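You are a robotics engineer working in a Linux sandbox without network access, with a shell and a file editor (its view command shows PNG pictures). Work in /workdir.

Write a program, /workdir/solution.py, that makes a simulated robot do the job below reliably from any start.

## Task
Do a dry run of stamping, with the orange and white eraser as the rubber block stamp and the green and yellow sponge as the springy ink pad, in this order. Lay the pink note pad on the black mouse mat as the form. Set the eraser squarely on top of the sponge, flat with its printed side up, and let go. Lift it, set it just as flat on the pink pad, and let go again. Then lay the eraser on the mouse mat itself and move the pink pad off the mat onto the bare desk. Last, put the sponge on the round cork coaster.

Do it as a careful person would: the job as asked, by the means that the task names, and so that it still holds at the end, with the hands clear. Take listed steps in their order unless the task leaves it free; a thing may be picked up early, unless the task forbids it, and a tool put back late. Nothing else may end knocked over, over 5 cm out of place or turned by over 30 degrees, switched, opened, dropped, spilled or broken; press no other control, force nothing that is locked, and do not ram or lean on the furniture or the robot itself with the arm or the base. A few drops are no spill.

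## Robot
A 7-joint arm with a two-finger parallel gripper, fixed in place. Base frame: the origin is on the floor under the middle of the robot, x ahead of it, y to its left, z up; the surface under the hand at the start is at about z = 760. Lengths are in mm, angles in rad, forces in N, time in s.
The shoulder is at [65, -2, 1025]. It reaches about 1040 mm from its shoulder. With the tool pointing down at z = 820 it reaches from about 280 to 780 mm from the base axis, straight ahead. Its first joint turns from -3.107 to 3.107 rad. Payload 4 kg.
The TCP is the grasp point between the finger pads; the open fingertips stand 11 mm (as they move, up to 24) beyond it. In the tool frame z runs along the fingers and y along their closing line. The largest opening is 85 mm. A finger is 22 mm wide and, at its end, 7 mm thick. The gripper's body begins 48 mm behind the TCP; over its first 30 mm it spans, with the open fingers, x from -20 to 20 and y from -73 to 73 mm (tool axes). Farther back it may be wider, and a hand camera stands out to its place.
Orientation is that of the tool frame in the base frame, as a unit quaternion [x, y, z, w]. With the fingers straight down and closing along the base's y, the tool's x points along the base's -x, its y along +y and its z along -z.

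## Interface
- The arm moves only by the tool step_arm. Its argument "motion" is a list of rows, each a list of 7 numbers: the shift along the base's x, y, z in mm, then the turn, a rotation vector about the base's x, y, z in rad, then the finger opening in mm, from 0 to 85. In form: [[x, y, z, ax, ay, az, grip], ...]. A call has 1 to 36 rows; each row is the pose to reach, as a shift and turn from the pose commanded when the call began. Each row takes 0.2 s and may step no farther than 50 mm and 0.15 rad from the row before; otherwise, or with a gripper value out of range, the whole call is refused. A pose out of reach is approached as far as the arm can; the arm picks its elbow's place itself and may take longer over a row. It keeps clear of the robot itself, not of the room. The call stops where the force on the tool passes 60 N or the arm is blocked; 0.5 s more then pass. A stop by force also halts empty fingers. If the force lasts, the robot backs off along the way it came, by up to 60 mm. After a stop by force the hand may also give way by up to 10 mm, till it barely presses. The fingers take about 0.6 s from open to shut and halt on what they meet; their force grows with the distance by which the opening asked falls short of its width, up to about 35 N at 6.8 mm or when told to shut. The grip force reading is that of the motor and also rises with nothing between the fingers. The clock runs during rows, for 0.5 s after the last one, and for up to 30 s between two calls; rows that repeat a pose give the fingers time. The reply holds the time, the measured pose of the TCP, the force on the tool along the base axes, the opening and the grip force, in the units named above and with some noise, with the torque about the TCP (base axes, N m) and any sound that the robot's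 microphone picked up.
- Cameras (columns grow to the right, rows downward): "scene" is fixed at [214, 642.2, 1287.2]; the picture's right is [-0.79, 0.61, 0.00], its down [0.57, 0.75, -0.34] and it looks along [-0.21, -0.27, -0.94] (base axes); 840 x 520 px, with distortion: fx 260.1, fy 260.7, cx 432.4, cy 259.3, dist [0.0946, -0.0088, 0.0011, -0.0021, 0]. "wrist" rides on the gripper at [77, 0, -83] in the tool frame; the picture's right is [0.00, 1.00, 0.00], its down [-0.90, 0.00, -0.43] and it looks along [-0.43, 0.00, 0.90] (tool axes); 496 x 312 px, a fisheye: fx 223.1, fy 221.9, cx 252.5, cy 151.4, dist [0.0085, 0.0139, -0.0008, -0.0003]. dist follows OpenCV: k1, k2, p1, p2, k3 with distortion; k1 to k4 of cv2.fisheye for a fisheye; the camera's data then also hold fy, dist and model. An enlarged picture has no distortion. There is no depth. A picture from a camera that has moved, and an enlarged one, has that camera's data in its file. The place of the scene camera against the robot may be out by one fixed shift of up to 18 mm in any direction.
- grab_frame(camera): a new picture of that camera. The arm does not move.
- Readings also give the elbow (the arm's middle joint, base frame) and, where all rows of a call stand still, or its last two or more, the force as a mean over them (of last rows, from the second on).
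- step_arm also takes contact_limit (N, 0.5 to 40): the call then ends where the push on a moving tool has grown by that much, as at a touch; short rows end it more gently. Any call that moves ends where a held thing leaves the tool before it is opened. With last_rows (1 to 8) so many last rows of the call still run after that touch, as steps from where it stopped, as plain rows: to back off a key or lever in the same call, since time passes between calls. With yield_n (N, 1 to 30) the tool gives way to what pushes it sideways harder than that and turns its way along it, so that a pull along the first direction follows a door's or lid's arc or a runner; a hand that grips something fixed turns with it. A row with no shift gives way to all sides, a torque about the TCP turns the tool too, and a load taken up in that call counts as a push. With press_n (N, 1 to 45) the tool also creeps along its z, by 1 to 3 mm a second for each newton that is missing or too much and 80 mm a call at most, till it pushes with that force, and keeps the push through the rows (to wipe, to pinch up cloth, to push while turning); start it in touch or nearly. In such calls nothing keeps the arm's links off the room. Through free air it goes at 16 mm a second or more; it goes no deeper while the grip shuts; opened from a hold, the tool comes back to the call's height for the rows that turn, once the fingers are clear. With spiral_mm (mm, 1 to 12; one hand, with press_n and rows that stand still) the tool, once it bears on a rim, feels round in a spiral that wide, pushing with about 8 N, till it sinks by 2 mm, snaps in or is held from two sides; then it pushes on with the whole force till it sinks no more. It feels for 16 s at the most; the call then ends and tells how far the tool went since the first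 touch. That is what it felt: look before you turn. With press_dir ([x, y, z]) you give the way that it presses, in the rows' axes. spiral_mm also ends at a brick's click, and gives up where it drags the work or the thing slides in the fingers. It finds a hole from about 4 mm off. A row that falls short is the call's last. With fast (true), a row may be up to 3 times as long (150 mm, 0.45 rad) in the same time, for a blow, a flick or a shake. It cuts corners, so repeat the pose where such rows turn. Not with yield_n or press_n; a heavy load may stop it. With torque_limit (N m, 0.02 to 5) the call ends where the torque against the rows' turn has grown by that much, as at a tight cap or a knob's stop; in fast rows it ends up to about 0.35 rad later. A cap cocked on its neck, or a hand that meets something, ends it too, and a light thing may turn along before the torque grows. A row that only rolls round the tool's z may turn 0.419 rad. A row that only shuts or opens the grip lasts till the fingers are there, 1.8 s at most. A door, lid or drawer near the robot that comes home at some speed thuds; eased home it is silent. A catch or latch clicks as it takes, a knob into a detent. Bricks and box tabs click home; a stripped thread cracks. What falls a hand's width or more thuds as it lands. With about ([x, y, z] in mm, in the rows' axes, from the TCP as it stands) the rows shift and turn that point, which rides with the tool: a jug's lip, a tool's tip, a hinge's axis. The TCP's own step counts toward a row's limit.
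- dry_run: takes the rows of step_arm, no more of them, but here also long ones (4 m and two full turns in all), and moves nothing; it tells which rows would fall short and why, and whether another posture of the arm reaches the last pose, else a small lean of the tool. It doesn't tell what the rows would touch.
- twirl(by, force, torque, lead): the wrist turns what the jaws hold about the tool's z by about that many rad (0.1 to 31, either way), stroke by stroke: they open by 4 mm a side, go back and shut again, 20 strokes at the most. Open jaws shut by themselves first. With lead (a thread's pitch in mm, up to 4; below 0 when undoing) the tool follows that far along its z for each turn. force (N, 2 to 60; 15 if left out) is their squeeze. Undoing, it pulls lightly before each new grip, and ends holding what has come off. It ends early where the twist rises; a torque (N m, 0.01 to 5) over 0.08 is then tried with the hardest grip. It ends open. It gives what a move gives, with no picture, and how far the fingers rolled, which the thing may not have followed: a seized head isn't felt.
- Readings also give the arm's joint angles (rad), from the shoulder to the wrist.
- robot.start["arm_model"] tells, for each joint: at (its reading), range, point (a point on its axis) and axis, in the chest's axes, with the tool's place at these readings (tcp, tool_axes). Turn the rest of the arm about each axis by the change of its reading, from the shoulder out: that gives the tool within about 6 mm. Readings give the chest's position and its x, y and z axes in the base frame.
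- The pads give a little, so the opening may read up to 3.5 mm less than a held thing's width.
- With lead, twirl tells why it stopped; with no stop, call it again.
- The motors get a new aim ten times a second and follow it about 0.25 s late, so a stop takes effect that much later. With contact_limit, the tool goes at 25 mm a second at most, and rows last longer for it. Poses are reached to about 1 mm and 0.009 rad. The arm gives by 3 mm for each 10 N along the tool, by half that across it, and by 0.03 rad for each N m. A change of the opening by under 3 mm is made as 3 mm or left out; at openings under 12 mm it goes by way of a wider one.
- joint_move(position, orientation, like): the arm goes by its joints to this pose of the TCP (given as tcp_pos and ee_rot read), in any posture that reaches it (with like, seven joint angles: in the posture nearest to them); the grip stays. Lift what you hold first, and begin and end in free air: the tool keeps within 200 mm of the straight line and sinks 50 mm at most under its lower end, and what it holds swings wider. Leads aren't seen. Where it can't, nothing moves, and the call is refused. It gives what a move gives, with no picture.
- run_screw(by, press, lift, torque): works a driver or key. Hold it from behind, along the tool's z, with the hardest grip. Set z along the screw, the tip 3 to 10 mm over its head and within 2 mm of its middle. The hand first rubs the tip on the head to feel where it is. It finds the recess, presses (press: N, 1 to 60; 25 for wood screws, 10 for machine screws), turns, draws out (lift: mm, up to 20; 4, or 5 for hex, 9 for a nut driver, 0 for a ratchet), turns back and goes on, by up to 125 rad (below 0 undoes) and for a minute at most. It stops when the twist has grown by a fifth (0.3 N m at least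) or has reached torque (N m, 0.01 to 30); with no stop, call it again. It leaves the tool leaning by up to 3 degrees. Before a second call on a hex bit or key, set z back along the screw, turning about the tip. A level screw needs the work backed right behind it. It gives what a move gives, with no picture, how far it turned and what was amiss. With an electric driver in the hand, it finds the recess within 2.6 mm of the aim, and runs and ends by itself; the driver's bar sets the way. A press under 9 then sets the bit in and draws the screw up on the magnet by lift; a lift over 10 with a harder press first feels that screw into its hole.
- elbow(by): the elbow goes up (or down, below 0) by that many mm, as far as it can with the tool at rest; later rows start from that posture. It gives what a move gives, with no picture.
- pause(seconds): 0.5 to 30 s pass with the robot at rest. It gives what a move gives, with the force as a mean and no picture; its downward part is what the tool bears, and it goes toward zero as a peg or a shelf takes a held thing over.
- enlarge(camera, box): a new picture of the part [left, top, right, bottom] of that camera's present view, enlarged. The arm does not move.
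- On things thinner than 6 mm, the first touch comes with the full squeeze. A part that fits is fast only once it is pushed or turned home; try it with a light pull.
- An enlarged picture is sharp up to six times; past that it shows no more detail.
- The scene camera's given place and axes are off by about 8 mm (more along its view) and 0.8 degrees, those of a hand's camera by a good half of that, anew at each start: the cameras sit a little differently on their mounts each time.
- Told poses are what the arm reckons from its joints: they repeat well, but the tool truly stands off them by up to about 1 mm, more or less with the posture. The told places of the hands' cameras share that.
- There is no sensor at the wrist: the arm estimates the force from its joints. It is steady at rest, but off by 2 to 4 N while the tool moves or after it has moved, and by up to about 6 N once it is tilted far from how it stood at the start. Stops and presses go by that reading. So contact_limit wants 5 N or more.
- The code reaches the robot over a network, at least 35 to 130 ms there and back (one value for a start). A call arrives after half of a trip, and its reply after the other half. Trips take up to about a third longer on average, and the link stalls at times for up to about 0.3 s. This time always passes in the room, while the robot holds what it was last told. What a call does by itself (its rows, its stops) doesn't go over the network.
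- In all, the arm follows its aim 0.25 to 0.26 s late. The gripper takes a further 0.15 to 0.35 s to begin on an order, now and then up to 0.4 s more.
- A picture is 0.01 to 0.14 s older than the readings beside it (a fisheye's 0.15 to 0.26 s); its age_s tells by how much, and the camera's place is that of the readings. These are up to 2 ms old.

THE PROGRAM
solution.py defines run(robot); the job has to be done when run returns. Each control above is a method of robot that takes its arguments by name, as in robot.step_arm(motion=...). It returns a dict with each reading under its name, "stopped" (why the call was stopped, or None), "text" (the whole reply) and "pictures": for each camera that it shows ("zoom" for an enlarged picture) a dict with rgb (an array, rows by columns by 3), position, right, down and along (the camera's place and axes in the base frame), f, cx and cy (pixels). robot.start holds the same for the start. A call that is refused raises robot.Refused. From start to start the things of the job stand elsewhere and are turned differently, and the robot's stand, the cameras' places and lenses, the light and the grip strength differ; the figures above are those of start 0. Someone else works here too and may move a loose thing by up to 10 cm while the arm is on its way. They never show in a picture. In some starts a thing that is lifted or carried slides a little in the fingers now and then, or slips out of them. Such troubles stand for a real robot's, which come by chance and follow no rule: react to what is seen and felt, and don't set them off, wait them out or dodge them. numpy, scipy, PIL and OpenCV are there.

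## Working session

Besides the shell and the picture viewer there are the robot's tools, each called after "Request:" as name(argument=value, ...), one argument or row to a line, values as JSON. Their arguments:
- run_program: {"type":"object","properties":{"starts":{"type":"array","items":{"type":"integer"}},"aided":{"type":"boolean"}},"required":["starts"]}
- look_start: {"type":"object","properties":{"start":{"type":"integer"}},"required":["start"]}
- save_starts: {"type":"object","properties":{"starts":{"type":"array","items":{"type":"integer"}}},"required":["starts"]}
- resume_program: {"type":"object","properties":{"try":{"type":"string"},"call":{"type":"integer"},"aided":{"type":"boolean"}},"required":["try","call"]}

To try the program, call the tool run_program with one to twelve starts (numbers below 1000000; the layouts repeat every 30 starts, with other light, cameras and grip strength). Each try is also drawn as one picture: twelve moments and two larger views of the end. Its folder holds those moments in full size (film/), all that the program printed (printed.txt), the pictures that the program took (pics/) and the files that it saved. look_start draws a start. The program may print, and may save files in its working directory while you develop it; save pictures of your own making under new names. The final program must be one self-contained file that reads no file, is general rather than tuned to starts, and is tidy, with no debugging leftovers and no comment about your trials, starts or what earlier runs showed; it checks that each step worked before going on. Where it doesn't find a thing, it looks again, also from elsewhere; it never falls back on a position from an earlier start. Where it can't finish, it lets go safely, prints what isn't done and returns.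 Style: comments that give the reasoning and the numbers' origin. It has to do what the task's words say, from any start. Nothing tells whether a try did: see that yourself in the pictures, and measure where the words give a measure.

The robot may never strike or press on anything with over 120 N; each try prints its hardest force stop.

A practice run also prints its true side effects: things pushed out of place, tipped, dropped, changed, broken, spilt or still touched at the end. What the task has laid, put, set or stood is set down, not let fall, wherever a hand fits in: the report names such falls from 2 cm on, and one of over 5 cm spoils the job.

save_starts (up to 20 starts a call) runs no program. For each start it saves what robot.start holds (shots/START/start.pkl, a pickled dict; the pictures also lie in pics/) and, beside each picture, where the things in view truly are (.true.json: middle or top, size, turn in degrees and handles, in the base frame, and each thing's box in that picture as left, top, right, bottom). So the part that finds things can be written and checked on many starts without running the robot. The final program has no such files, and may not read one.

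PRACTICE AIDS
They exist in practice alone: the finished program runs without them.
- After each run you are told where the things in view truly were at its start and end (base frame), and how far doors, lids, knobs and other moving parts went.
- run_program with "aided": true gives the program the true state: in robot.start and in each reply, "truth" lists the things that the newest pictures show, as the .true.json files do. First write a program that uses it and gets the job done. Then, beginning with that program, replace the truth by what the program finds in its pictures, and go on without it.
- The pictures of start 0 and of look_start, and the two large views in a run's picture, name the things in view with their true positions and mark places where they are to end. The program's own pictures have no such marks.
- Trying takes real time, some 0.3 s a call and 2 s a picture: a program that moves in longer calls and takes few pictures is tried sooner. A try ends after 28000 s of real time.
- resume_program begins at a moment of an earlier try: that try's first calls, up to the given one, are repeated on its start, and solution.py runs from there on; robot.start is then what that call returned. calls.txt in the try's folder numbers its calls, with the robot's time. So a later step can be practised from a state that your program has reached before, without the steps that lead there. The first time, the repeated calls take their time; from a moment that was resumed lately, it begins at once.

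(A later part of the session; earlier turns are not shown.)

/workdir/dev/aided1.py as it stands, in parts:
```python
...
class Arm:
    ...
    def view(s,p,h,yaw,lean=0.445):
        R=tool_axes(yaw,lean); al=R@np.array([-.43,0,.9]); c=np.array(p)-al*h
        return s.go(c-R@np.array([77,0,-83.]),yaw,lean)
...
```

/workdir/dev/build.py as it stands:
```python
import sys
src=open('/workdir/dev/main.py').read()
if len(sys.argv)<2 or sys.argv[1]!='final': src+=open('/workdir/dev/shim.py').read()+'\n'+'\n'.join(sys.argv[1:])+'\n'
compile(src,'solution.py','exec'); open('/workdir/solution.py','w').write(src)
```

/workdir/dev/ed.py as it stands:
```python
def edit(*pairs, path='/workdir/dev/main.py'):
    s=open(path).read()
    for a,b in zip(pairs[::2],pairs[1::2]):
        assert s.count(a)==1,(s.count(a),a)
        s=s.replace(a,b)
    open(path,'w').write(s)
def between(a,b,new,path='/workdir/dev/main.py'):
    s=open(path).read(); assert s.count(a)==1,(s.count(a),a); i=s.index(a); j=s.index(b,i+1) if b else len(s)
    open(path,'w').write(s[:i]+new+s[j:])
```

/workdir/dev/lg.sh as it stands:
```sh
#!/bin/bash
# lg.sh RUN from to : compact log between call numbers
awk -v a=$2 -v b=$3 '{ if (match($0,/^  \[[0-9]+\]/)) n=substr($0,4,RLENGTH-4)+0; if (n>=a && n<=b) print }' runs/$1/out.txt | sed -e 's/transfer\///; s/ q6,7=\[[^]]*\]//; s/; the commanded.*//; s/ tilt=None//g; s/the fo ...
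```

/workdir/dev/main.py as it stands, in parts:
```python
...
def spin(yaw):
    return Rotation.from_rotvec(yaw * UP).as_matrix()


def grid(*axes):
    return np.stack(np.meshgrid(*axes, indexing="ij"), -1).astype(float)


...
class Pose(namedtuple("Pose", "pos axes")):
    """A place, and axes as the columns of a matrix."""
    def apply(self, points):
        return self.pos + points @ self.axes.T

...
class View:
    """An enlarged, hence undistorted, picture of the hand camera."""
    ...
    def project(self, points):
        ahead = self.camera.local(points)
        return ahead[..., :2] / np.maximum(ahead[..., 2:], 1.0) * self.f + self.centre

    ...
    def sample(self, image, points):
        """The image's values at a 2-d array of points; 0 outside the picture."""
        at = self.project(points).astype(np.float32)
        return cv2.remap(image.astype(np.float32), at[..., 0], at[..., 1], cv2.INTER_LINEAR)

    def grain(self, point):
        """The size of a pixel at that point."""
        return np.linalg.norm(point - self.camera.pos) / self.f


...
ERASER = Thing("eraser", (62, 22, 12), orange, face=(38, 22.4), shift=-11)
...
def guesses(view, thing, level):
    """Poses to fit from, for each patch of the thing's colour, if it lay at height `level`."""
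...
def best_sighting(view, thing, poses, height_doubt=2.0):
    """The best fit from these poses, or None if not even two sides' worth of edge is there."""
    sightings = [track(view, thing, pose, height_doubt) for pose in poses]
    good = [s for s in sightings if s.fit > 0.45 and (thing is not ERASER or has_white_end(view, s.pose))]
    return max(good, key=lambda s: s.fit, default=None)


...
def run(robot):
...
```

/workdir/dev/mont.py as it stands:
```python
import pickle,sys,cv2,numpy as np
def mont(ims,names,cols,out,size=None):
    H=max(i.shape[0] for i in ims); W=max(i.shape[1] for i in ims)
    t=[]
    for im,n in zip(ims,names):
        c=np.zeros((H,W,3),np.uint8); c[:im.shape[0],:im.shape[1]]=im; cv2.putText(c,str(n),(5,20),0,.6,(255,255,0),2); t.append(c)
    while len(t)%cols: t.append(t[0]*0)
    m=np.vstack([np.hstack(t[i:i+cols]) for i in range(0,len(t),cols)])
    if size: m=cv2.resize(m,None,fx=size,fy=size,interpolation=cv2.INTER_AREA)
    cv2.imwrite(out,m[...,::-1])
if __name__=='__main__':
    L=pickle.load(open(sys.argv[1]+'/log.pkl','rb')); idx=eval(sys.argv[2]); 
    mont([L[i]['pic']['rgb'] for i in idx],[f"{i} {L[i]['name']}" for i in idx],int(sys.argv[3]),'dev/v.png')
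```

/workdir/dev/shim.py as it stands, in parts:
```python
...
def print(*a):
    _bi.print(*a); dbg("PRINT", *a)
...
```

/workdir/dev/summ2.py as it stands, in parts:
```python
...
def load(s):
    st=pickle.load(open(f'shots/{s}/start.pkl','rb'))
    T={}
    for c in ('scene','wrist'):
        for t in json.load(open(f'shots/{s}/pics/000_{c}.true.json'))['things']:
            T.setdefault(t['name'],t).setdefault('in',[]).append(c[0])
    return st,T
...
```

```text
truly, at the end (base frame, mm): sticky notes middle [580.0, 184.0, 768.0], turned -45.0 degrees; mouse mat middle [611.0, 268.0, 761.0], turned -46.0 degrees; eraser middle [594.0, 167.0, 779.0], turned -46.0 degrees; sponge middle [698.0, 277.0, 779.0]; plywood desk top [601.0, 460.0, 760.0], turned -45.0 degrees; coaster middle [127.0, 762.0, 763.0], turned -53.0 degrees; computer mouse middle [533.0, 294.0, 783.0], turned -45.0 degrees; back thumb button middle [506.0, 311.0, 784.0], slid to -0.0 (shut 0.0, open 1.0); right mouse button middle [565.0, 309.0, 789.0], slid to -0.0 (shut 0.0, open 1.0); forward thumb button middle [517.0, 323.0, 784.0], slid to -0.0 (shut 0.0, open 1.0); scroll wheel middle [553.0, 319.0, 786.0], turned to -0.0 degrees (shut 0.0, open 360.0); left mouse button middle [542.0, 329.0, 789.0], slid to -0.0 (shut 0.0, open 1.0); number pad enter key middle [440.0, 366.0, 786.0], slid to -0.0 (shut 0.0, open 4.0); number pad dot key middle [420.0, 372.0, 785.0], slid to -0.0 (shut 0.0, open 4.0); number pad three key middle [433.0, 386.0, 786.0], slid to -0.0 (shut 0.0, open 4.0); number pad plus key middle [467.0, 393.0, 788.0], slid to -0.0 (shut 0.0, open 4.0)
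truly, parts that move: right key slides from 0 (shut) to 4 (open) mm: -0 at the start, -0 to -0 on the way, -0 at the end; down key slides from 0 (shut) to 4 (open) mm: -0 at the start, -0 to -0 on the way, -0 at the end; number pad zero key slides from 0 (shut) to 4 (open) mm: -0 at the start, -0 to -0 on the way, -0 at the end; number pad one key slides from 0 (shut) to 4 (open) mm: -0 at the start, -0 to -0 on the way, -0 at the end; up key slides from 0 (shut) to 4 (open) mm: -0 at the start, -0 to -0 on the way, -0 at the end; left key slides from 0 (shut) to 4 (open) mm: -0 at the start, -0 to -0 on the way, -0 at the end; number pad two key slides from 0 (shut) to 4 (open) mm: -0 at the start, -0 to -0 on the way, -0 at the end; number pad four key slides from 0 (shut) to 4 (open) mm: -0 at the start, -0 to -0 on the way, -0 at the end
Mishap: the note pad did not lie still while the camera was calibrated
Mishap: the eraser is no longer where it was
Mishap: the eraser is no longer where it was
Mishap: the eraser is no longer where it was
Mishap: the eraser is no longer where it was
Mishap: the eraser does not lie as it should on the note pad
Mishap: the eraser does not lie as it should on the note pad
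Mishap: the eraser does not lie as it should on the note pad
Mishap: the eraser does not lie as it should on the note pad
Stopped: gave up after 8 attempts
Not done: eraser onto note pad, eraser onto mouse mat, note pad onto bare desk, sponge onto coaster

start 40: the program ran to its end; ended at 201 s after 105 calls; force stops 0; side effects: none; picture: runs/013_start40/film.png
truly, at the start (base frame, mm): sticky notes middle [385.0, 385.0, 765.0], turned -45.0 degrees; mouse mat middle [646.0, 303.0, 761.0], turned -46.0 degrees; eraser middle [222.0, 529.0, 766.0], turned -57.0 degrees; sponge middle [735.0, 311.0, 779.0]; plywood desk top [636.0, 495.0, 760.0], turned -45.0 degrees; coaster middle [211.0, 834.0, 763.0], turned 49.0 degrees; computer mouse middle [568.0, 329.0, 783.0], turned -45.0 degrees; right mouse button middle [600.0, 344.0, 789.0], slid to -0.0 (shut 0.0, open 1.0); left mouse button middle [577.0, 364.0, 789.0], slid to -0.0 (shut 0.0, open 1.0); number pad enter key middle [476.0, 401.0, 786.0], slid to -0.0 (shut 0.0, open 4.0); number pad dot key middle [455.0, 407.0, 785.0], slid to -0.0 (shut 0.0, open 4.0); number pad three key middle [469.0, 421.0, 786.0], slid to -0.0 (shut 0.0, open 4.0); number pad zero key middle [435.0, 427.0, 785.0], slid to -0.0 (shut 0.0, open 4.0); number pad plus key middle [502.0, 428.0, 788.0], slid to -0.0 (shut 0.0, open 4.0); number pad two key middle [455.0, 434.0, 786.0], slid to -0.0 (shut 0.0, open 4.0); number pad six key middle [482.0, 435.0, 787.0], slid to -0.0 (shut 0.0, open 4.0)
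truly, at the end (base frame, mm): sticky notes middle [611.0, 221.0, 768.0], turned -44.0 degrees; mouse mat middle [646.0, 303.0, 761.0], turned -46.0 degrees; eraser middle [223.0, 529.0, 766.0], turned -58.0 degrees; sponge middle [735.0, 311.0, 779.0]; plywood desk top [636.0, 495.0, 760.0], turned -45.0 degrees; coaster middle [211.0, 834.0, 763.0], turned 49.0 degrees; space key middle [263.0, 596.0, 785.0], slid to -0.0 (shut 0.0, open 4.0); b key middle [275.0, 611.0, 786.0], slid to -0.0 (shut 0.0, open 4.0); v key middle [261.0, 624.0, 786.0], slid to -0.0 (shut 0.0, open 4.0); alt key middle [212.0, 646.0, 785.0], slid to -0.0 (shut 0.0, open 4.0); n key middle [288.0, 598.0, 786.0], slid to -0.0 (shut 0.0, open 4.0); c key middle [248.0, 638.0, 786.0], slid to -0.0 (shut 0.0, open 4.0); m key middle [302.0, 584.0, 786.0], slid to -0.0 (shut 0.0, open 4.0); second alt key middle [314.0, 546.0, 785.0], slid to -0.0 (shut 0.0, open 4.0); x key middle [234.0, 651.0, 786.0], slid to -0.0 (shut 0.0, open 4.0); comma key middle [316.0, 571.0, 786.0], slid to -0.0 (shut 0.0, open 4.0)
truly, parts that move: right mouse button slides from 0 (shut) to 1 (open) mm: -0 at the start, -0 to -0 on the way, -0 at the end; left mouse button slides from 0 (shut) to 1 (open) mm: -0 at the start, -0 to -0 on the way, -0 at the end; number pad enter key slides from 0 (shut) to 4 (open) mm: -0 at the start, -0 to -0 on the way, -0 at the end; number pad dot key slides from 0 (shut) to 4 (open) mm: -0 at the start, -0 to -0 on the way, -0 at the end; number pad three key slides from 0 (shut) to 4 (open) mm: -0 at the start, -0 to -0 on the way, -0 at the end; number pad zero key slides from 0 (shut) to 4 (open) mm: -0 at the start, -0 to -0 on the way, -0 at the end; number pad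 plus key slides from 0 (shut) to 4 (open) mm: -0 at the start, -0 to -0 on the way, -0 at the end; number pad two key slides from 0 (shut) to 4 (open) mm: -0 at the start, -0 to -0 on the way, -0 at the end
Mishap: the fingers met something beside the eraser
Mishap: the fingers met something beside the eraser
Mishap: the fingers met something beside the eraser
Mishap: the fingers met something beside the eraser
Mishap: the hand cannot bring the eraser to the sponge
Mishap: the hand cannot bring the eraser to the sponge
Mishap: the fingers met something beside the eraser
Mishap: the fingers met something beside the eraser
Stopped: gave up after 8 attempts
Not done: eraser onto sponge, eraser onto note pad, eraser onto mouse mat, note pad onto bare desk, sponge onto coaster

start 41: the program ran to its end; ended at 199 s after 118 calls; force stops 0; side effects: none; picture: runs/013_start41/film.png
truly, at the start (base frame, mm): sticky notes middle [287.0, 393.0, 765.0], turned -42.0 degrees; mouse mat middle [575.0, 304.0, 761.0], turned -46.0 degrees; eraser middle [184.0, 511.0, 766.0], turned -54.0 degrees; sponge middle [665.0, 311.0, 779.0]; plywood desk top [565.0, 495.0, 760.0], turned -45.0 degrees; coaster middle [97.0, 808.0, 763.0], turned 158.0 degrees; number pad dot key middle [384.0, 408.0, 785.0], slid to -0.0 (shut 0.0, open 4.0); number pad enter key middle [405.0, 401.0, 786.0], slid to -0.0 (shut 0.0, open 4.0); number pad zero key middle [364.0, 428.0, 785.0], slid to -0.0 (shut 0.0, open 4.0); number pad three key middle [398.0, 421.0, 786.0], slid to -0.0 (shut 0.0, open 4.0); number pad two key middle [384.0, 434.0, 786.0], slid to -0.0 (shut 0.0, open 4.0); right key middle [340.0, 451.0, 785.0], slid to -0.0 (shut 0.0, open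 4.0); number pad one key middle [371.0, 448.0, 786.0], slid to -0.0 (shut 0.0, open 4.0); number pad six key middle [411.0, 435.0, 787.0], slid to -0.0 (shut 0.0, open 4.0); back thumb button middle [471.0, 346.0, 784.0], slid to -0.0 (shut 0.0, open 1.0); number pad five key middle [397.0, 448.0, 787.0], slid to -0.0 (shut 0.0, open 4.0)
truly, at the end (base frame, mm): sticky notes middle [541.0, 221.0, 768.0], turned -44.0 degrees; mouse mat middle [575.0, 304.0, 761.0], turned -46.0 degrees; eraser middle [678.0, 295.0, 801.0], turned -47.0 degrees; sponge middle [665.0, 311.0, 779.0]; plywood desk top [565.0, 495.0, 760.0], turned -45.0 degrees; coaster middle [97.0, 808.0, 763.0], turned 158.0 degrees; computer glass door middle [799.0, 260.0, 996.0], turned to 0.0 degrees (shut 0.0, open 48.0); monitor power button middle [671.0, 482.0, 945.0], slid to -0.0 (shut 0.0, open 2.0); right mouse button middle [529.0, 345.0, 789.0], slid to -0.0 (shut 0.0, open 1.0); scroll wheel middle [518.0, 355.0, 786.0], turned to -0.0 degrees (shut 0.0, open 360.0); left mouse button middle [507.0, 364.0, 789.0], slid to -0.0 (shut 0.0, open 1.0); computer mouse middle [498.0, 329.0, 783.0], turned -45.0 degrees; forward thumb button middle [481.0, 359.0, 784.0], slid to -0.0 (shut 0.0, open 1.0); back thumb button middle [471.0, 346.0, 784.0], slid to -0.0 (shut 0.0, open 1.0); clip microphone middle [653.0, 496.0, 769.0], turned -45.0 degrees; monitor hub cable middle [790.0, 537.0, 850.0]
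truly, parts that move: number pad dot key slides from 0 (shut) to 4 (open) mm: -0 at the start, -0 to -0 on the way, -0 at the end; number pad enter key slides from 0 (shut) to 4 (open) mm: -0 at the start, -0 to -0 on the way, -0 at the end; number pad zero key slides from 0 (shut) to 4 (open) mm: -0 at the start, -0 to -0 on the way, -0 at the end; number pad three key slides from 0 (shut) to 4 (open) mm: -0 at the start, -0 to -0 on the way, -0 at the end; number pad two key slides from 0 (shut) to 4 (open) mm: -0 at the start, -0 to -0 on the way, -0 at the end; right key slides from 0 (shut) to 4 (open) mm: -0 at the start, -0 to -0 on the way, -0 at the end; number pad one key slides from 0 (shut) to 4 (open) mm: -0 at the start, -0 to -0 on the way, -0 at the end; number pad six key slides from 0 (shut) to 4 (open) mm: -0 at the start, -0 to -0 on the way, -0 at the end
Mishap: the eraser is no longer where it was
Mishap: the eraser is no longer where it was
Mishap: the eraser is no longer where it was
Mishap: the eraser is no longer where it was
Mishap: the eraser is no longer where it was
Mishap: the eraser is no longer where it was
Mishap: the eraser is no longer where it was
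Mishap: the eraser is no longer where it was
Stopped: gave up after 8 attempts
Not done: eraser onto note pad, eraser onto mouse mat, note pad onto bare desk, sponge onto coaster

start 42: the program ran to its end; ended at 253 s after 150 calls; force stops 0; side effects: none; picture: runs/013_start42/film.png
truly, at the start (base frame, mm): sticky notes middle [279.0, 350.0, 765.0], turned -45.0 degrees; mouse mat middle [540.0, 268.0, 761.0], turned -46.0 degrees; eraser middle [71.0, 547.0, 766.0], turned 107.0 degrees; sponge middle [629.0, 276.0, 779.0]; plywood desk top [530.0, 460.0, 760.0], turned -45.0 degrees; coaster middle [24.0, 711.0, 763.0], turned -45.0 degrees; right mouse button middle [494.0, 309.0, 789.0], slid to -0.0 (shut 0.0, open 1.0); left mouse button middle [471.0, 329.0, 789.0], slid to -0.0 (shut 0.0, open 1.0); scroll wheel middle [483.0, 319.0, 786.0], turned to -0.0 degrees (shut 0.0, open 360.0); monitor power button middle [635.0, 447.0, 945.0], slid to -0.0 (shut 0.0, open 2.0); computer mouse middle [462.0, 294.0, 783.0], turned -45.0 degrees; number pad plus key middle [396.0, 393.0, 788.0], slid to -0.0 (shut 0.0, open 4.0); number pad enter key middle [369.0, 366.0, 786.0], slid to -0.0 (shut 0.0, open 4.0); number pad minus key middle [416.0, 413.0, 790.0], slid to -0.0 (shut 0.0, open 4.0); lock key middle [433.0, 430.0, 791.0], slid to -0.0 (shut 0.0, open 4.0); number pad six key middle [376.0, 399.0, 787.0], slid to -0.0 (shut 0.0, open 4.0)
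truly, at the end (base frame, mm): sticky notes middle [283.0, 349.0, 765.0], turned -44.0 degrees; mouse mat middle [540.0, 268.0, 761.0], turned -46.0 degrees; eraser middle [547.0, 255.0, 769.0], turned 135.0 degrees; sponge middle [22.0, 714.0, 782.0]; plywood desk top [530.0, 460.0, 760.0], turned -45.0 degrees; coaster middle [24.0, 711.0, 763.0], turned -45.0 degrees; right mouse button middle [494.0, 309.0, 789.0], slid to -0.0 (shut 0.0, open 1.0); scroll wheel middle [483.0, 319.0, 786.0], turned to -0.0 degrees (shut 0.0, open 360.0); computer mouse middle [462.0, 294.0, 783.0], turned -45.0 degrees; left mouse button middle [471.0, 329.0, 789.0], slid to -0.0 (shut 0.0, open 1.0); forward thumb button middle [446.0, 323.0, 784.0], slid to -0.0 (shut 0.0, open 1.0); number pad plus key middle [396.0, 393.0, 788.0], slid to -0.0 (shut 0.0, open 4.0); number pad enter key middle [369.0, 366.0, 786.0], slid to -0.0 (shut 0.0, open 4.0); number pad minus key middle [416.0, 413.0, 790.0], slid to -0.0 (shut 0.0, open 4.0); lock key middle [433.0, 430.0, 791.0], slid to -0.0 (shut 0.0, open 4.0); number pad six key middle [376.0, 399.0, 787.0], slid to -0.0 (shut 0.0, open 4.0)
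truly, parts that move: right mouse button slides from 0 (shut) to 1 (open) mm: -0 at the start, -0 to -0 on the way, -0 at the end; left mouse button slides from 0 (shut) to 1 (open) mm: -0 at the start, -0 to -0 on the way, -0 at the end; scroll wheel turns from 0 (shut) to 360 (open) degrees: -0 at the start, -0 to -0 on the way, -0 at the end; monitor power button slides from 0 (shut) to 2 (open) mm: -0 at the start, -0 to -0 on the way, -0 at the end; number pad plus key slides from 0 (shut) to 4 (open) mm: -0 at the start, -0 to -0 on the way, -0 at the end; number pad enter key slides from 0 (shut) to 4 (open) mm: -0 at the start, -0 to -0 on the way, -0 at the end; number pad minus key slides from 0 (shut) to 4 (open) mm: -0 at the start, -0 to -0 on the way, -0 at the end; lock key slides from 0 (shut) to 4 (open) mm: -0 at the start, -0 to -0 on the way, -0 at the end
Mishap: the eraser is no longer where it was
Mishap: the eraser is no longer where it was
Done.

start 44: the program ran to its end; ended at 240 s after 152 calls; force stops 0; side effects: none; picture: runs/013_start44/film.png
truly, at the start (base frame, mm): sticky notes middle [279.0, 350.0, 765.0], turned -45.0 degrees; mouse mat middle [540.0, 268.0, 761.0], turned -46.0 degrees; eraser middle [196.0, 392.0, 766.0], turned -32.0 degrees; sponge middle [629.0, 276.0, 779.0]; plywood desk top [530.0, 460.0, 760.0], turned -45.0 degrees; coaster middle [-12.0, 700.0, 763.0], turned -71.0 degrees; right key middle [305.0, 416.0, 785.0], slid to -0.0 (shut 0.0, open 4.0); number pad zero key middle [329.0, 392.0, 785.0], slid to -0.0 (shut 0.0, open 4.0); down key middle [291.0, 429.0, 785.0], slid to -0.0 (shut 0.0, open 4.0); number pad one key middle [335.0, 412.0, 786.0], slid to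 -0.0 (shut 0.0, open 4.0); left key middle [278.0, 442.0, 785.0], slid to -0.0 (shut 0.0, open 4.0); up key middle [305.0, 442.0, 786.0], slid to -0.0 (shut 0.0, open 4.0); number pad dot key middle [349.0, 372.0, 785.0], slid to -0.0 (shut 0.0, open 4.0); number pad two key middle [349.0, 399.0, 786.0], slid to -0.0 (shut 0.0, open 4.0); number pad four key middle [349.0, 426.0, 787.0], slid to -0.0 (shut 0.0, open 4.0); number pad three key middle [362.0, 386.0, 786.0], slid to -0.0 (shut 0.0, open 4.0)
truly, at the end (base frame, mm): sticky notes middle [503.0, 185.0, 768.0], turned -45.0 degrees; mouse mat middle [540.0, 268.0, 761.0], turned -46.0 degrees; eraser middle [502.0, 185.0, 779.0], turned -45.0 degrees; sponge middle [629.0, 276.0, 779.0]; plywood desk top [530.0, 460.0, 760.0], turned -45.0 degrees; coaster middle [-12.0, 700.0, 763.0], turned -71.0 degrees; computer mouse middle [462.0, 294.0, 783.0], turned -45.0 degrees; right mouse button middle [494.0, 309.0, 789.0], slid to -0.0 (shut 0.0, open 1.0); scroll wheel middle [483.0, 319.0, 786.0], turned to -0.0 degrees (shut 0.0, open 360.0); back thumb button middle [436.0, 311.0, 784.0], slid to -0.0 (shut 0.0, open 1.0); left mouse button middle [471.0, 329.0, 789.0], slid to -0.0 (shut 0.0, open 1.0); forward thumb button middle [446.0, 323.0, 784.0], slid to -0.0 (shut 0.0, open 1.0); number pad enter key middle [369.0, 366.0, 786.0], slid to -0.0 (shut 0.0, open 4.0); number pad plus key middle [396.0, 393.0, 788.0], slid to -0.0 (shut 0.0, open 4.0); number pad dot key middle [349.0, 372.0, 785.0], slid to -0.0 (shut 0.0, open 4.0); number pad minus key middle [416.0, 413.0, 790.0], slid to -0.0 (shut 0.0, open 4.0)
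truly, parts that move: right key slides from 0 (shut) to 4 (open) mm: -0 at the start, -0 to -0 on the way, -0 at the end; number pad zero key slides from 0 (shut) to 4 (open) mm: -0 at the start, -0 to -0 on the way, -0 at the end; down key slides from 0 (shut) to 4 (open) mm: -0 at the start, -0 to -0 on the way, -0 at the end; number pad one key slides from 0 (shut) to 4 (open) mm: -0 at the start, -0 to -0 on the way, -0 at the end; left key slides from 0 (shut) to 4 (open) mm: -0 at the start, -0 to -0 on the way, -0 at the end; up key slides from 0 (shut) to 4 (open) mm: -0 at the start, -0 to -0 on the way, -0 at the end; number pad dot key slides from 0 (shut) to 4 (open) mm: -0 at the start, -0 to -0 on the way, -0 at the end; number pad two key slides from 0 (shut) to 4 (open) mm: -0 at the start, -0 to -0 on the way, -0 at the end
Mishap: the eraser is no longer where it was
Mishap: the eraser is no longer where it was
Mishap: the eraser is no longer where it was
Mishap: the eraser does not lie as it should on the note pad
Mishap: the eraser is no longer where it was
Mishap: the eraser is no longer where it was
Mishap: the eraser does not lie as it should on the note pad
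Mishap: the eraser is no longer where it was
Stopped: gave up after 8 attempts
Not done: eraser onto note pad, eraser onto mouse mat, note pad onto bare desk, sponge onto coaster

start 45: the program ran to its end; ended at 187 s after 101 calls; force stops 0; side effects: key space was pressed out of turn; picture: runs/013_start45/film.png
truly, at the start (base frame, mm): sticky notes middle [350.0, 350.0, 765.0], turned -45.0 degrees; mouse mat middle [611.0, 268.0, 761.0], turned -46.0 degrees; eraser middle [199.0, 491.0, 766.0], turned -117.0 degrees; sponge middle [700.0, 276.0, 779.0]; plywood desk top [601.0, 460.0, 760.0], turned -45.0 degrees; coaster middle [95.0, 711.0, 763.0], turned -45.0 degrees; computer mouse middle [533.0, 294.0, 783.0], turned -45.0 degrees; right mouse button middle [565.0, 309.0, 789.0], slid to -0.0 (shut 0.0, open 1.0); scroll wheel middle [553.0, 319.0, 786.0], turned to -0.0 degrees (shut 0.0, open 360.0); left mouse button middle [542.0, 329.0, 789.0], slid to -0.0 (shut 0.0, open 1.0); number pad enter key middle [440.0, 366.0, 786.0], slid to -0.0 (shut 0.0, open 4.0); number pad dot key middle [420.0, 372.0, 785.0], slid to -0.0 (shut 0.0, open 4.0); number pad plus key middle [467.0, 393.0, 788.0], slid to -0.0 (shut 0.0, open 4.0); number pad three key middle [433.0, 386.0, 786.0], slid to -0.0 (shut 0.0, open 4.0); number pad six key middle [446.0, 399.0, 787.0], slid to -0.0 (shut 0.0, open 4.0); number pad minus key middle [487.0, 413.0, 790.0], slid to -0.0 (shut 0.0, open 4.0)
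truly, at the end (base frame, mm): sticky notes middle [576.0, 184.0, 768.0], turned -44.0 degrees; mouse mat middle [611.0, 268.0, 761.0], turned -46.0 degrees; eraser middle [199.0, 491.0, 766.0], turned -117.0 degrees; sponge middle [700.0, 276.0, 779.0]; plywood desk top [601.0, 460.0, 760.0], turned -45.0 degrees; coaster middle [95.0, 711.0, 763.0], turned -45.0 degrees; space key middle [228.0, 561.0, 785.0], slid to -0.0 (shut 0.0, open 4.0); second alt key middle [279.0, 511.0, 785.0], slid to -0.0 (shut 0.0, open 4.0); m key middle [266.0, 549.0, 786.0], slid to -0.0 (shut 0.0, open 4.0); n key middle [253.0, 563.0, 786.0], slid to -0.0 (shut 0.0, open 4.0); comma key middle [280.0, 536.0, 786.0], slid to -0.0 (shut 0.0, open 4.0); b key middle [239.0, 576.0, 786.0], slid to -0.0 (shut 0.0, open 4.0); fn key middle [296.0, 494.0, 785.0], slid to -0.0 (shut 0.0, open 4.0); dot key middle [294.0, 523.0, 786.0], slid to -0.0 (shut 0.0, open 4.0); v key middle [226.0, 589.0, 786.0], slid to -0.0 (shut 0.0, open 4.0); j key middle [273.0, 569.0, 787.0], slid to -0.0 (shut 0.0, open 4.0)
truly, parts that move: right mouse button slides from 0 (shut) to 1 (open) mm: -0 at the start, -0 to -0 on the way, -0 at the end; scroll wheel turns from 0 (shut) to 360 (open) degrees: -0 at the start, -0 to -0 on the way, -0 at the end; left mouse button slides from 0 (shut) to 1 (open) mm: -0 at the start, -0 to -0 on the way, -0 at the end; number pad enter key slides from 0 (shut) to 4 (open) mm: -0 at the start, -0 to -0 on the way, -0 at the end; number pad dot key slides from 0 (shut) to 4 (open) mm: -0 at the start, -0 to -0 on the way, -0 at the end; number pad plus key slides from 0 (shut) to 4 (open) mm: -0 at the start, -0 to -0 on the way, -0 at the end; number pad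 three key slides from 0 (shut) to 4 (open) mm: -0 at the start, -0 to -0 on the way, -0 at the end; number pad six key slides from 0 (shut) to 4 (open) mm: -0 at the start, -0 to -0 on the way, -0 at the end
Mishap: the eraser is no longer where it was
Mishap: the eraser is no longer where it was
Mishap: the eraser is no longer where it was
Mishap: the eraser is no longer where it was
Mishap: the eraser is no longer where it was
Mishap: the fingers met something beside the eraser
Mishap: the eraser is no longer where it was
Mishap: the eraser is no longer where it was
Stopped: gave up after 8 attempts
Not done: eraser onto sponge, eraser onto note pad, eraser onto mouse mat, note pad onto bare desk, sponge onto coaster
```

```bash
cd /workdir; bash dev/lg.sh 013_start41 60 85 210; echo; bash dev/lg.sh 013_start36 40 60 210
```

```text
 [60] PIC 19 pick
 sees (0.4s) sponge [326. 236. 3.] yaw=179 err=[-1.2 0.6 0.4]; note pad [301. 84. 3.] yaw=-180 err=[-1.5 0.1 0.4] tilt=0; eraser [348. 233. 35.] yaw=-3 err=[-0. -0.6 0.4] tilt=0
PRINT Mishap: the eraser is no longer where it was
 [61] t=108 free_hand rows=5 z=926.1 w=38.0 f=0.1 F=[0.1, 2.1, -0.2] 
 [62] t=112 find/look_over rows=16 z=886.6 w=38.0 f=0.0 F=[0.7, -0.9, 0.4] 
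 [63] PIC 20 find/look_over
 sees (0.3s) sponge [326. 236. 3.] yaw=179 err=[-1.2 0.6 0.4]; note pad [302. 84. 3.] yaw=-180 err=[-0.5 0.1 0.4] tilt=0
 [64] t=114 find/look_over rows=5 z=916.2 w=38.0 f=0.1 F=[1.3, -0.4, -0.4] 
 [65] PIC 21 find/look_over
 sees (0.4s) sponge [326. 236. 3.] yaw=179 err=[-0.6 1.2 0.4]; note pad [301. 85. 3.] yaw=-180 err=[-1. 0.9 0.4] tilt=0; eraser [347. 233. 35.] yaw=-3 err=[-0.5 0.2 0.4] tilt=0
 plan (0.2s) eraser->note pad width=22.0 lean=0.25 toolyaw=0 place=[301. 85. 13.] yaw=0 stretch=512
 [66] t=118 pick rows=11 z=870.1 w=38.0 f=0.0 F=[0.7, -0.7, -1.1] 
 [67] t=120 pick rows=7 z=848.6 w=38.0 f=0.1 F=[1.0, -1.3, -1.6] 
 [68] PIC 22 pick
 sees (0.4s) sponge [326. 236. 3.] yaw=179 err=[-0.6 1.2 0.4]; note pad [301. 85. 3.] yaw=-180 err=[-1. 0.9 0.4] tilt=0; eraser [326. 233. 35.] yaw=177 err=[-15.5 15. 0.4] tilt=0
PRINT Mishap: the eraser is no longer where it was
 [69] t=122 free_hand rows=5 z=926.1 w=38.0 f=0.0 F=[1.2, 0.7, -0.2] 
 [70] ELBOW dt=1.5 [ 0.8 1. 0.7 0.7 -0.3 1.4 -1.2] -> [ 0.7 1. 0.4 0.7 -0.1 1.4 -1.3] 
 [71] t=126 find/look_over rows=11 z=885.8 w=38.0 f=0.0 F=[0.7, -0.7, -0.6] 
 [72] PIC 23 find/look_over
 sees (0.3s) sponge [326. 236. 3.] yaw=179 err=[-0.6 1.2 0.4]; note pad [302. 85. 3.] yaw=90 err=[-0.3 0.3 0.4] tilt=0
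 [73] t=128 find/look_over rows=5 z=916.8 w=38.0 f=0.1 F=[-0.1, -0.5, 0.1] 
 [74] PIC 24 find/look_over
 sees (0.4s) sponge [326. 236. 3.] yaw=180 err=[-0.6 0.6 0.4]; note pad [300. 85. 3.] yaw=90 err=[-1.2 1. 0.4] tilt=0; eraser [347. 233. 35.] yaw=-3 err=[-0.4 -0.1 0.4] tilt=0
 plan (0.2s) eraser->note pad width=22.0 lean=0.25 toolyaw=0 place=[300. 85. 13.] yaw=0 stretch=511
 [75] t=132 pick rows=12 z=870.3 w=38.0 f=0.1 F=[0.5, 0.2, -0.1] 
 [76] t=133 pick rows=6 z=848.9 w=38.0 f=0.1 F=[0.7, -0.3, -0.4] 
 [77] PIC 25 pick
 sees (0.5s) sponge [326. 236. 3.] yaw=180 err=[-0.6 0.6 0.4]; note pad [300. 85. 3.] yaw=90 err=[-1.2 1. 0.4] tilt=0; eraser [326. 234. 35.] yaw=177 err=[-15.5 15.3 0.4] tilt=0
PRINT Mishap: the eraser is no longer where it was
 [78] t=135 free_hand rows=5 z=926.7 w=38.0 f=0.0 F=[-0.7, 0.2, -0.5] 
 [79] t=138 find/look_over rows=11 z=885.1 w=38.0 f=0.0 F=[0.7, -1.0, -1.3] 
 [80] PIC 26 find/look_over
 sees (0.5s) sponge [326. 236. 3.] yaw=180 err=[-0.6 0.6 0.4]; note pad [301. 85. 3.] yaw=90 err=[-0.6 0.6 0.4] tilt=0
 [81] t=140 find/look_over rows=5 z=917.0 w=38.0 f=0.0 F=[0.5, -1.4, -0.4] 
 [82] PIC 27 find/look_over
 sees (0.5s) sponge [326. 236. 3.] yaw=179 err=[-0.3 0.5 0.4]; note pad [301. 85. 3.] yaw=90 err=[-0.9 1. 0.4] tilt=0; eraser [348. 233. 35.] yaw=-3 err=[-0.1 -0.3 0.4] tilt=0
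 plan (0.3s) eraser->note pad width=22.0 lean=0.25 toolyaw=0 place=[301. 85. 13.] yaw=0 stretch=511
 [83] t=144 pick rows=12 z=870.6 w=38.0 f=0.1 F=[-0.6, 0.7, 1.0] 
 [84] t=146 pick rows=7 z=848.0 w=38.0 f=0.0 F=[-0.6, 0.2, 0.0] 
 [85] PIC 28 pick
 sees (0.5s) sponge [326. 236. 3.] yaw=179 err=[-0.3 0.5 0.4]; note pad [301. 85. 3.] yaw=90 err=[-0.9 1. 0.4] tilt=0; eraser [325. 234. 35.] yaw=177 err=[-15.7 15.8 0.4] tilt=0
PRINT Mishap: the eraser is no longer where it was

 [40] t=68 set_down rows=5 z=868.1 w=85.3 f=0.0 F=[-0.8, 0.4, -1.6] 
 [41] PIC 12 transfer
 sees (0.3s) note pad [278. 89. 3.] yaw=90 err=[ 0.5 1. -0.3] tilt=0
 [42] t=71 find rows=10 z=951.7 w=85.3 f=0.1 F=[-0.9, -0.4, -1.3] 
 [43] PIC 13 find
 sees (0.5s) sponge [298. 239. 3.] yaw=179 err=[-1.2 2.6 -0.3]; note pad [282. 90. 3.] yaw=180 err=[ 4.4 -1.7 -0.3] tilt=0; eraser [-375. 25. 0.] yaw=172 err=[-9.9 15.9 -0.3] tilt=0
 [44] ELBOW dt=1.4 [ 1.6 0.3 0.6 2. -0.1 0.5 -0.2] -> [ 1.6 0.3 0.6 2. -0.1 0.5 -0.2] 
 [45] t=75 find/look_over rows=10 z=881.0 w=85.3 f=0.2 F=[-0.3, -0.2, 0.2] 
 [46] PIC 14 find/look_over
 sees (0.3s) eraser [-377. 23. 0.] yaw=172 err=[-12.3 16.7 -0.3] tilt=0
 plan (0.1s) eraser->sponge width=62.0 lean=0.25 toolyaw=89 place=[298. 239. 35.] yaw=179 stretch=658
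 [47] t=78 pick rows=9 z=870.1 w=77.9 f=0.1 F=[-0.6, -1.0, -0.2] 
 [48] t=82 pick rows=15 z=807.6 w=77.9 f=0.1 F=[-0.7, 1.1, 2.2] 
 [49] PIC 15 pick
 sees (0.3s) eraser [-379. 23. 0.] yaw=172 err=[-14. 17.5 -0.3] tilt=0
 [50] t=83 pick rows=2 z=806.3 w=77.9 f=0.1 F=[0.5, 0.6, 1.4] 
 [51] t=86 pick rows=10 z=786.5 w=78.3 f=0.2 F=[-1.5, -0.8, 1.1] stopped in row 10: TOUCH
PRINT Mishap: the fingers met something beside the eraser
 [52] t=87 free_hand rows=5 z=864.5 w=77.9 f=0.0 F=[-0.2, 1.4, 0.4] 
 [53] t=92 find/look_over rows=19 z=884.1 w=77.9 f=0.0 F=[0.0, 0.6, 0.7] 
 [54] PIC 16 find/look_over
 sees (0.3s) sponge [299. 238. 3.] yaw=180 err=[-0.9 1.2 -0.3]; note pad [277. 88. 3.] yaw=90 err=[-0.5 0.9 -0.3] tilt=0
 [55] t=96 find/look_over rows=18 z=881.4 w=77.9 f=0.0 F=[-0.3, 0.3, -0.5] 
 [56] PIC 17 find/look_over
 sees (0.3s) eraser [-378. 23. 0.] yaw=172 err=[-13.3 17.3 -0.3] tilt=0
 plan (0.2s) eraser->sponge width=62.0 lean=0.25 toolyaw=90 place=[299. 238. 35.] yaw=180 stretch=658
 [57] t=100 pick rows=9 z=869.7 w=77.9 f=0.1 F=[-0.6, 0.0, -0.4] 
 [58] t=103 pick rows=15 z=806.9 w=77.9 f=0.1 F=[-2.2, 0.5, 0.8] 
 [59] PIC 18 pick
 sees (0.3s) eraser [-379. 23. 0.] yaw=172 err=[-13.9 17.5 -0.3] tilt=0
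 [60] t=104 pick rows=2 z=807.5 w=77.9 f=0.0 F=[-1.4, -1.0, 0.0] 
```

```bash
cd /workdir; python3 - <<'E'
import sys; sys.path.insert(0,'dev')
from ed import *
between('''        # A patch of the wrong size is partly hidden or takes in a side''','''def has_white_end''','''        patch = Pose(np.r_[middle, level + thing.height], spin(yaw))
        if thing is ERASER:
            # Its x points to the white end, which is much bluer than anything that it may lie on.
            ends = np.outer([1, -1], np.linspace(23, 36, 9))[..., None] * [1, 0, 0]
            white = view.sample(view.b * (view.red < 0.22) * (view.blue > -0.3), patch.apply(ends)).mean(1)
            patch = Pose(patch.pos, spin(yaw + np.pi * white.argmax()))
        # A patch of the wrong size is partly hidden or takes in a side: one of its corners is true.
        for shift in grid(*([-m / 2, m / 2] if abs(m) > 5 else [0] for m in missing), [0]).reshape(-1, 3):
            yield Pose(patch.apply(shift - thing.middle), patch.axes)


''')
E
cat > dev/t15.py <<'E'
import pickle,glob,sys,numpy as np
sys.path.insert(0,'dev')
from main import *
from multiprocessing import Pool
def one(run):
    rows=[]
    try: L=pickle.load(open(run+'/log.pkl','rb'))
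    except Exception: return rows
    if not isinstance(L,list) or not L or not isinstance(L[0],dict) or 'mount' not in L[0]: return rows
    for i,l in enumerate(L):
        T={t['name']:t for t in l.get('truth') or []}
        if l.get('frame') is None or l.get('held')=='eraser' or 'eraser' not in T: continue
        v=View(l['pic'],l['mount']); fr=Pose(*l['frame']); c=np.array(T['eraser']['centre'])
        px=v.project(c)
        if not (10<px[0]<v.rgb.shape[1]-10 and 10<px[1]<v.rgb.shape[0]-10): continue
        s=best_sighting(v,ERASER,guesses(v,ERASER,c[2]-6),0)
        rows.append((run[5:],i,l['name'],s and round(s.fit,2),s and round(np.linalg.norm((s.pose.pos-c)[:2]),1),round(v.grain(c),1)))
    return rows
if __name__=='__main__':
    rows=sum(Pool(2).map(one,sorted(glob.glob(sys.argv[1]))),[])
    print(len(rows),'missed',sum(r[3] is None for r in rows))
    for r in rows:
        if (r[3] is None and ('pick' in r[2] or r[2]=='transfer')) or (r[3] and r[4]>5+2*r[5]): print(*r)
E
time OMP_NUM_THREADS=1 python3 dev/t15.py 'runs/01*' | tail -50
```

```text
514 missed 23
010_start17 42 transfer/pick None None 0.7
010_start17 43 transfer/pick 0.66 21.9 0.6
010_start2 32 transfer/pick None None 0.7
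010_start2 33 transfer/pick None None 0.6
010_start9 20 find/look_over 0.64 8.4 0.8
011_start16 34 transfer/pick None None 0.7
011_start16 35 transfer/pick None None 0.6
011_start17 38 transfer/pick None None 0.7
011_start17 39 transfer/pick None None 0.6
011_start20 34 transfer/pick None None 0.7
011_start20 35 transfer/pick None None 0.6
011_start22 35 transfer/pick None None 0.7
011_start22 36 transfer/pick 0.72 23.2 0.6
011_start9 32 transfer/pick None None 0.7
011_start9 33 transfer/pick None None 0.6
012_start13 38 transfer/pick None None 0.6
012_start20 37 transfer/pick None None 0.7
012_start5 40 transfer/pick None None 0.7
013_start30 71 transfer/pick None None 0.7
013_start31 11 transfer/pick 0.69 22.2 0.6
013_start31 40 transfer/pick None None 0.6
013_start33 41 transfer/pick None None 0.6
013_start34 9 transfer/survey_mat 0.67 474.7 2.5
013_start34 71 transfer/pick None None 0.7
013_start37 16 transfer/pick None None 0.5
013_start40 16 transfer/pick None None 0.5
013_start42 40 transfer/pick None None 0.7
013_start44 11 transfer/pick 0.59 7.0 0.6
real	0m13.729s
user	0m23.306s
sys	0m1.003s
```

```bash
cd /workdir; python3 dev/build.py; bash dev/lg.sh 013_start38 1 24 170; grep -n -B6 "note pad is no longer" runs/013_start31/out.txt | cut -c1-250; python3 dev/mont.py runs/013_start38 "[1,2,3,4,5,6]" 3
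```

```text
 [1] t=2 calibrate/sight_pad rows=7 z=1019.9 w=85.0 f=0.1 F=[0.8, -0.8, -2.6] 
 [2] t=6 calibrate/sight_pad rows=19 z=1020.3 w=85.0 f=0.0 F=[1.7, 0.7, -0.3] 
 [3] PIC 0 calibrate/sight_pad
 [4] t=8 calibrate/sight_pad rows=2 z=1020.2 w=85.0 f=0.0 F=[-0.6, 0.3, -1.1] 
 [5] PIC 1 calibrate/sight_pad
 [6] t=12 survey/calibrate rows=14 z=928.0 w=85.0 f=0.1 F=[0.5, -0.9, -0.2] 
 [7] PIC 2 survey/calibrate
 [8] t=18 survey/calibrate rows=26 z=848.0 w=85.0 f=0.1 F=[1.0, 0.0, -3.0] 
 [9] PIC 3 survey/calibrate
 [10] ELBOW dt=3.7 [-0.2 1.2 -1.4 1.7 0.8 1.2 1.1] -> [ 0.4 0.7 -0.2 1.7 -0.4 0.9 2.1] 
 [11] t=25 survey/calibrate rows=14 z=879.0 w=85.0 f=0.1 F=[0.0, 0.7, -0.1] 
 [12] PIC 4 survey/calibrate
 [13] t=27 survey/calibrate rows=3 z=818.5 w=19.9 f=0.0 F=[-0.2, -1.1, 0.1] 
 [14] t=31 survey/calibrate rows=27 z=794.3 w=19.9 f=0.1 F=[-1.4, 0.5, 0.4] stopped in row 16: TOUCH
 [15] t=32 survey/calibrate rows=4 z=854.1 w=19.9 f=0.0 F=[-0.9, 0.8, -1.9] 
 [16] t=34 survey/calibrate rows=2 z=876.7 w=84.7 f=0.0 F=[-0.9, -1.2, 0.2] 
 [17] PIC 5 survey/calibrate
PRINT Mishap: the note pad did not lie still while the camera was calibrated
 [18] t=36 calibrate/sight_pad rows=8 z=1019.9 w=84.7 f=0.2 F=[-0.1, -1.2, -0.9] 
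 [19] t=38 calibrate/sight_pad rows=5 z=1019.8 w=84.7 f=0.0 F=[1.5, 1.3, -0.5] 
 [20] PIC 6 calibrate/sight_pad
 [21] t=39 calibrate/sight_pad rows=2 z=1019.4 w=84.7 f=0.1 F=[0.9, 1.2, -0.7] 
 [22] PIC 7 calibrate/sight_pad
 [23] t=43 survey/calibrate rows=14 z=929.9 w=84.7 f=0.0 F=[-0.6, -1.6, -1.0] 
 [24] PIC 8 survey/calibrate
140-      sees (0.3s) sponge [385. 234.   3.] yaw=180 err=[ 0.3 -1.1  0.3] tilt=None; note pad [364.  84.   3.] yaw=90 err=[-0.3 -1.1  0.3] tilt=0; eraser [342. 162.   3.] yaw=179 err=[-15.1  15.3   0.3] tilt=0
141-    plan (0.2s) note pad->bare desk width=76.0 lean=0.00 toolyaw=90 place=[88. 44.  0.] yaw=90 stretch=418
142-  [103] t=192 transfer/pick rows=14 z=870.4 w=85.1 f=0.1 F=[-0.5, -1.1, -0.2] q6,7=[-0.2, 1.6, 0.1, 0.9, 0.3] 
143-  [104] t=196 transfer/pick rows=15 z=802.1 w=85.1 f=0.0 F=[0.5, -2.2, -0.6] q6,7=[-0.2, 1.7, 0.2, 0.7, 0.3] 
144-  [105] PIC 33 transfer/pick
145-      sees (0.2s) eraser [342. 162.   3.] yaw=180 err=[-14.4  15.5   0.3] tilt=0
146:PRINT Mishap: the note pad is no longer where it was
```

View /workdir/dev/v.png

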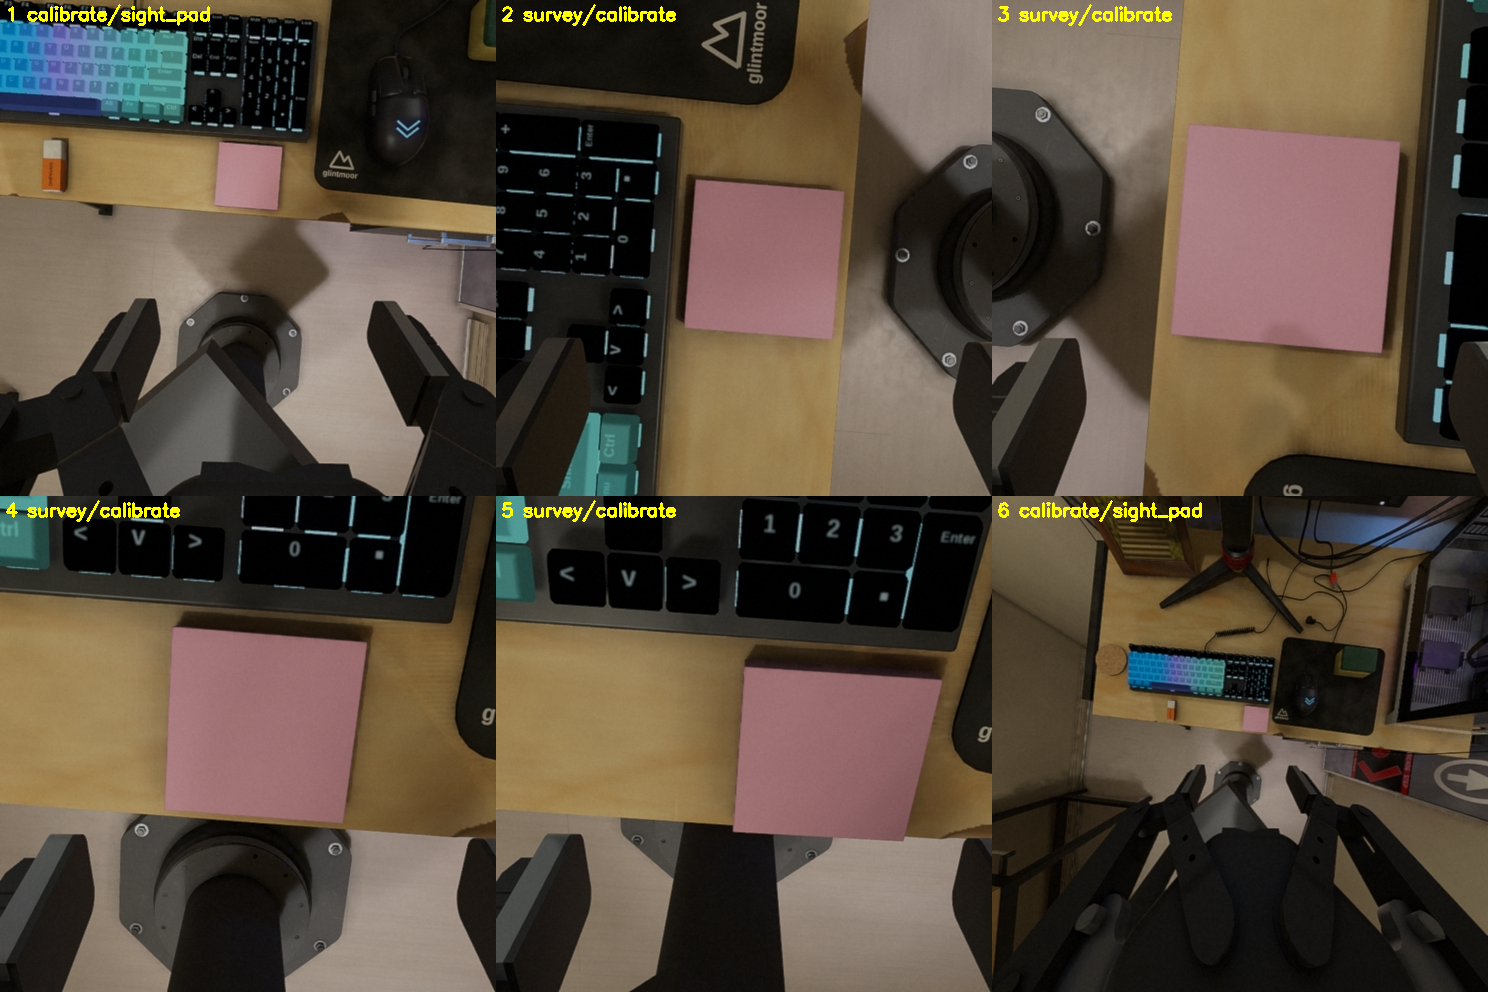

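```bash
cd /workdir; python3 dev/mont.py runs/013_start31 "[32,33,36]" 3; bash dev/lg.sh 013_start31 106 116 200
```

```text
 [106] t=198 free_hand rows=5 z=882.2 w=85.1 f=0.2 F=[-0.3, -2.4, -0.5] 
 [107] t=200 find/look_over rows=6 z=885.5 w=85.1 f=0.1 F=[0.2, -2.1, -0.5] 
 [108] PIC 34 find/look_over
 sees (0.4s) sponge [385. 234. 3.] yaw=180 err=[ 0.3 -1.1 0.3]; note pad [442. 110. 3.] yaw=175 err=[ 0.9 -1. 0.3] tilt=0; eraser [342. 163. 3.] yaw=180 err=[-14.1 15.7 0.3] tilt=0
 plan (0.2s) note pad->bare desk width=76.0 lean=0.00 toolyaw=90 place=[88. 44. 0.] yaw=90 stretch=418
 [109] t=204 pick rows=16 z=870.0 w=85.1 f=0.0 F=[-1.0, -1.0, -1.1] 
 [110] t=208 pick rows=15 z=802.2 w=85.1 f=0.1 F=[1.5, -1.9, 0.1] 
 [111] PIC 35 pick
 sees (0.3s) note pad [441. 110. 3.] yaw=175 err=[-0. -0.3 0.3] tilt=0; eraser [342. 163. 3.] yaw=180 err=[-14.1 15.7 0.3] tilt=0
 [112] t=209 pick rows=2 z=802.5 w=85.1 f=0.0 F=[0.9, -0.7, 0.1] 
 [113] t=212 pick rows=10 z=777.8 w=85.1 f=0.1 F=[-0.3, -1.3, 0.8] 
 [114] t=214 pick rows=1 z=778.2 w=76.0 f=29.4 F=[1.0, -2.3, 0.7] 
 [115] t=215 pick rows=3 z=792.1 w=76.0 f=28.8 F=[0.0, -1.6, -1.0] 
 [116] PIC 36 pick
 sees (0.3s) eraser [342. 163. 3.] yaw=180 err=[-14.1 15.7 0.3] tilt=0
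```

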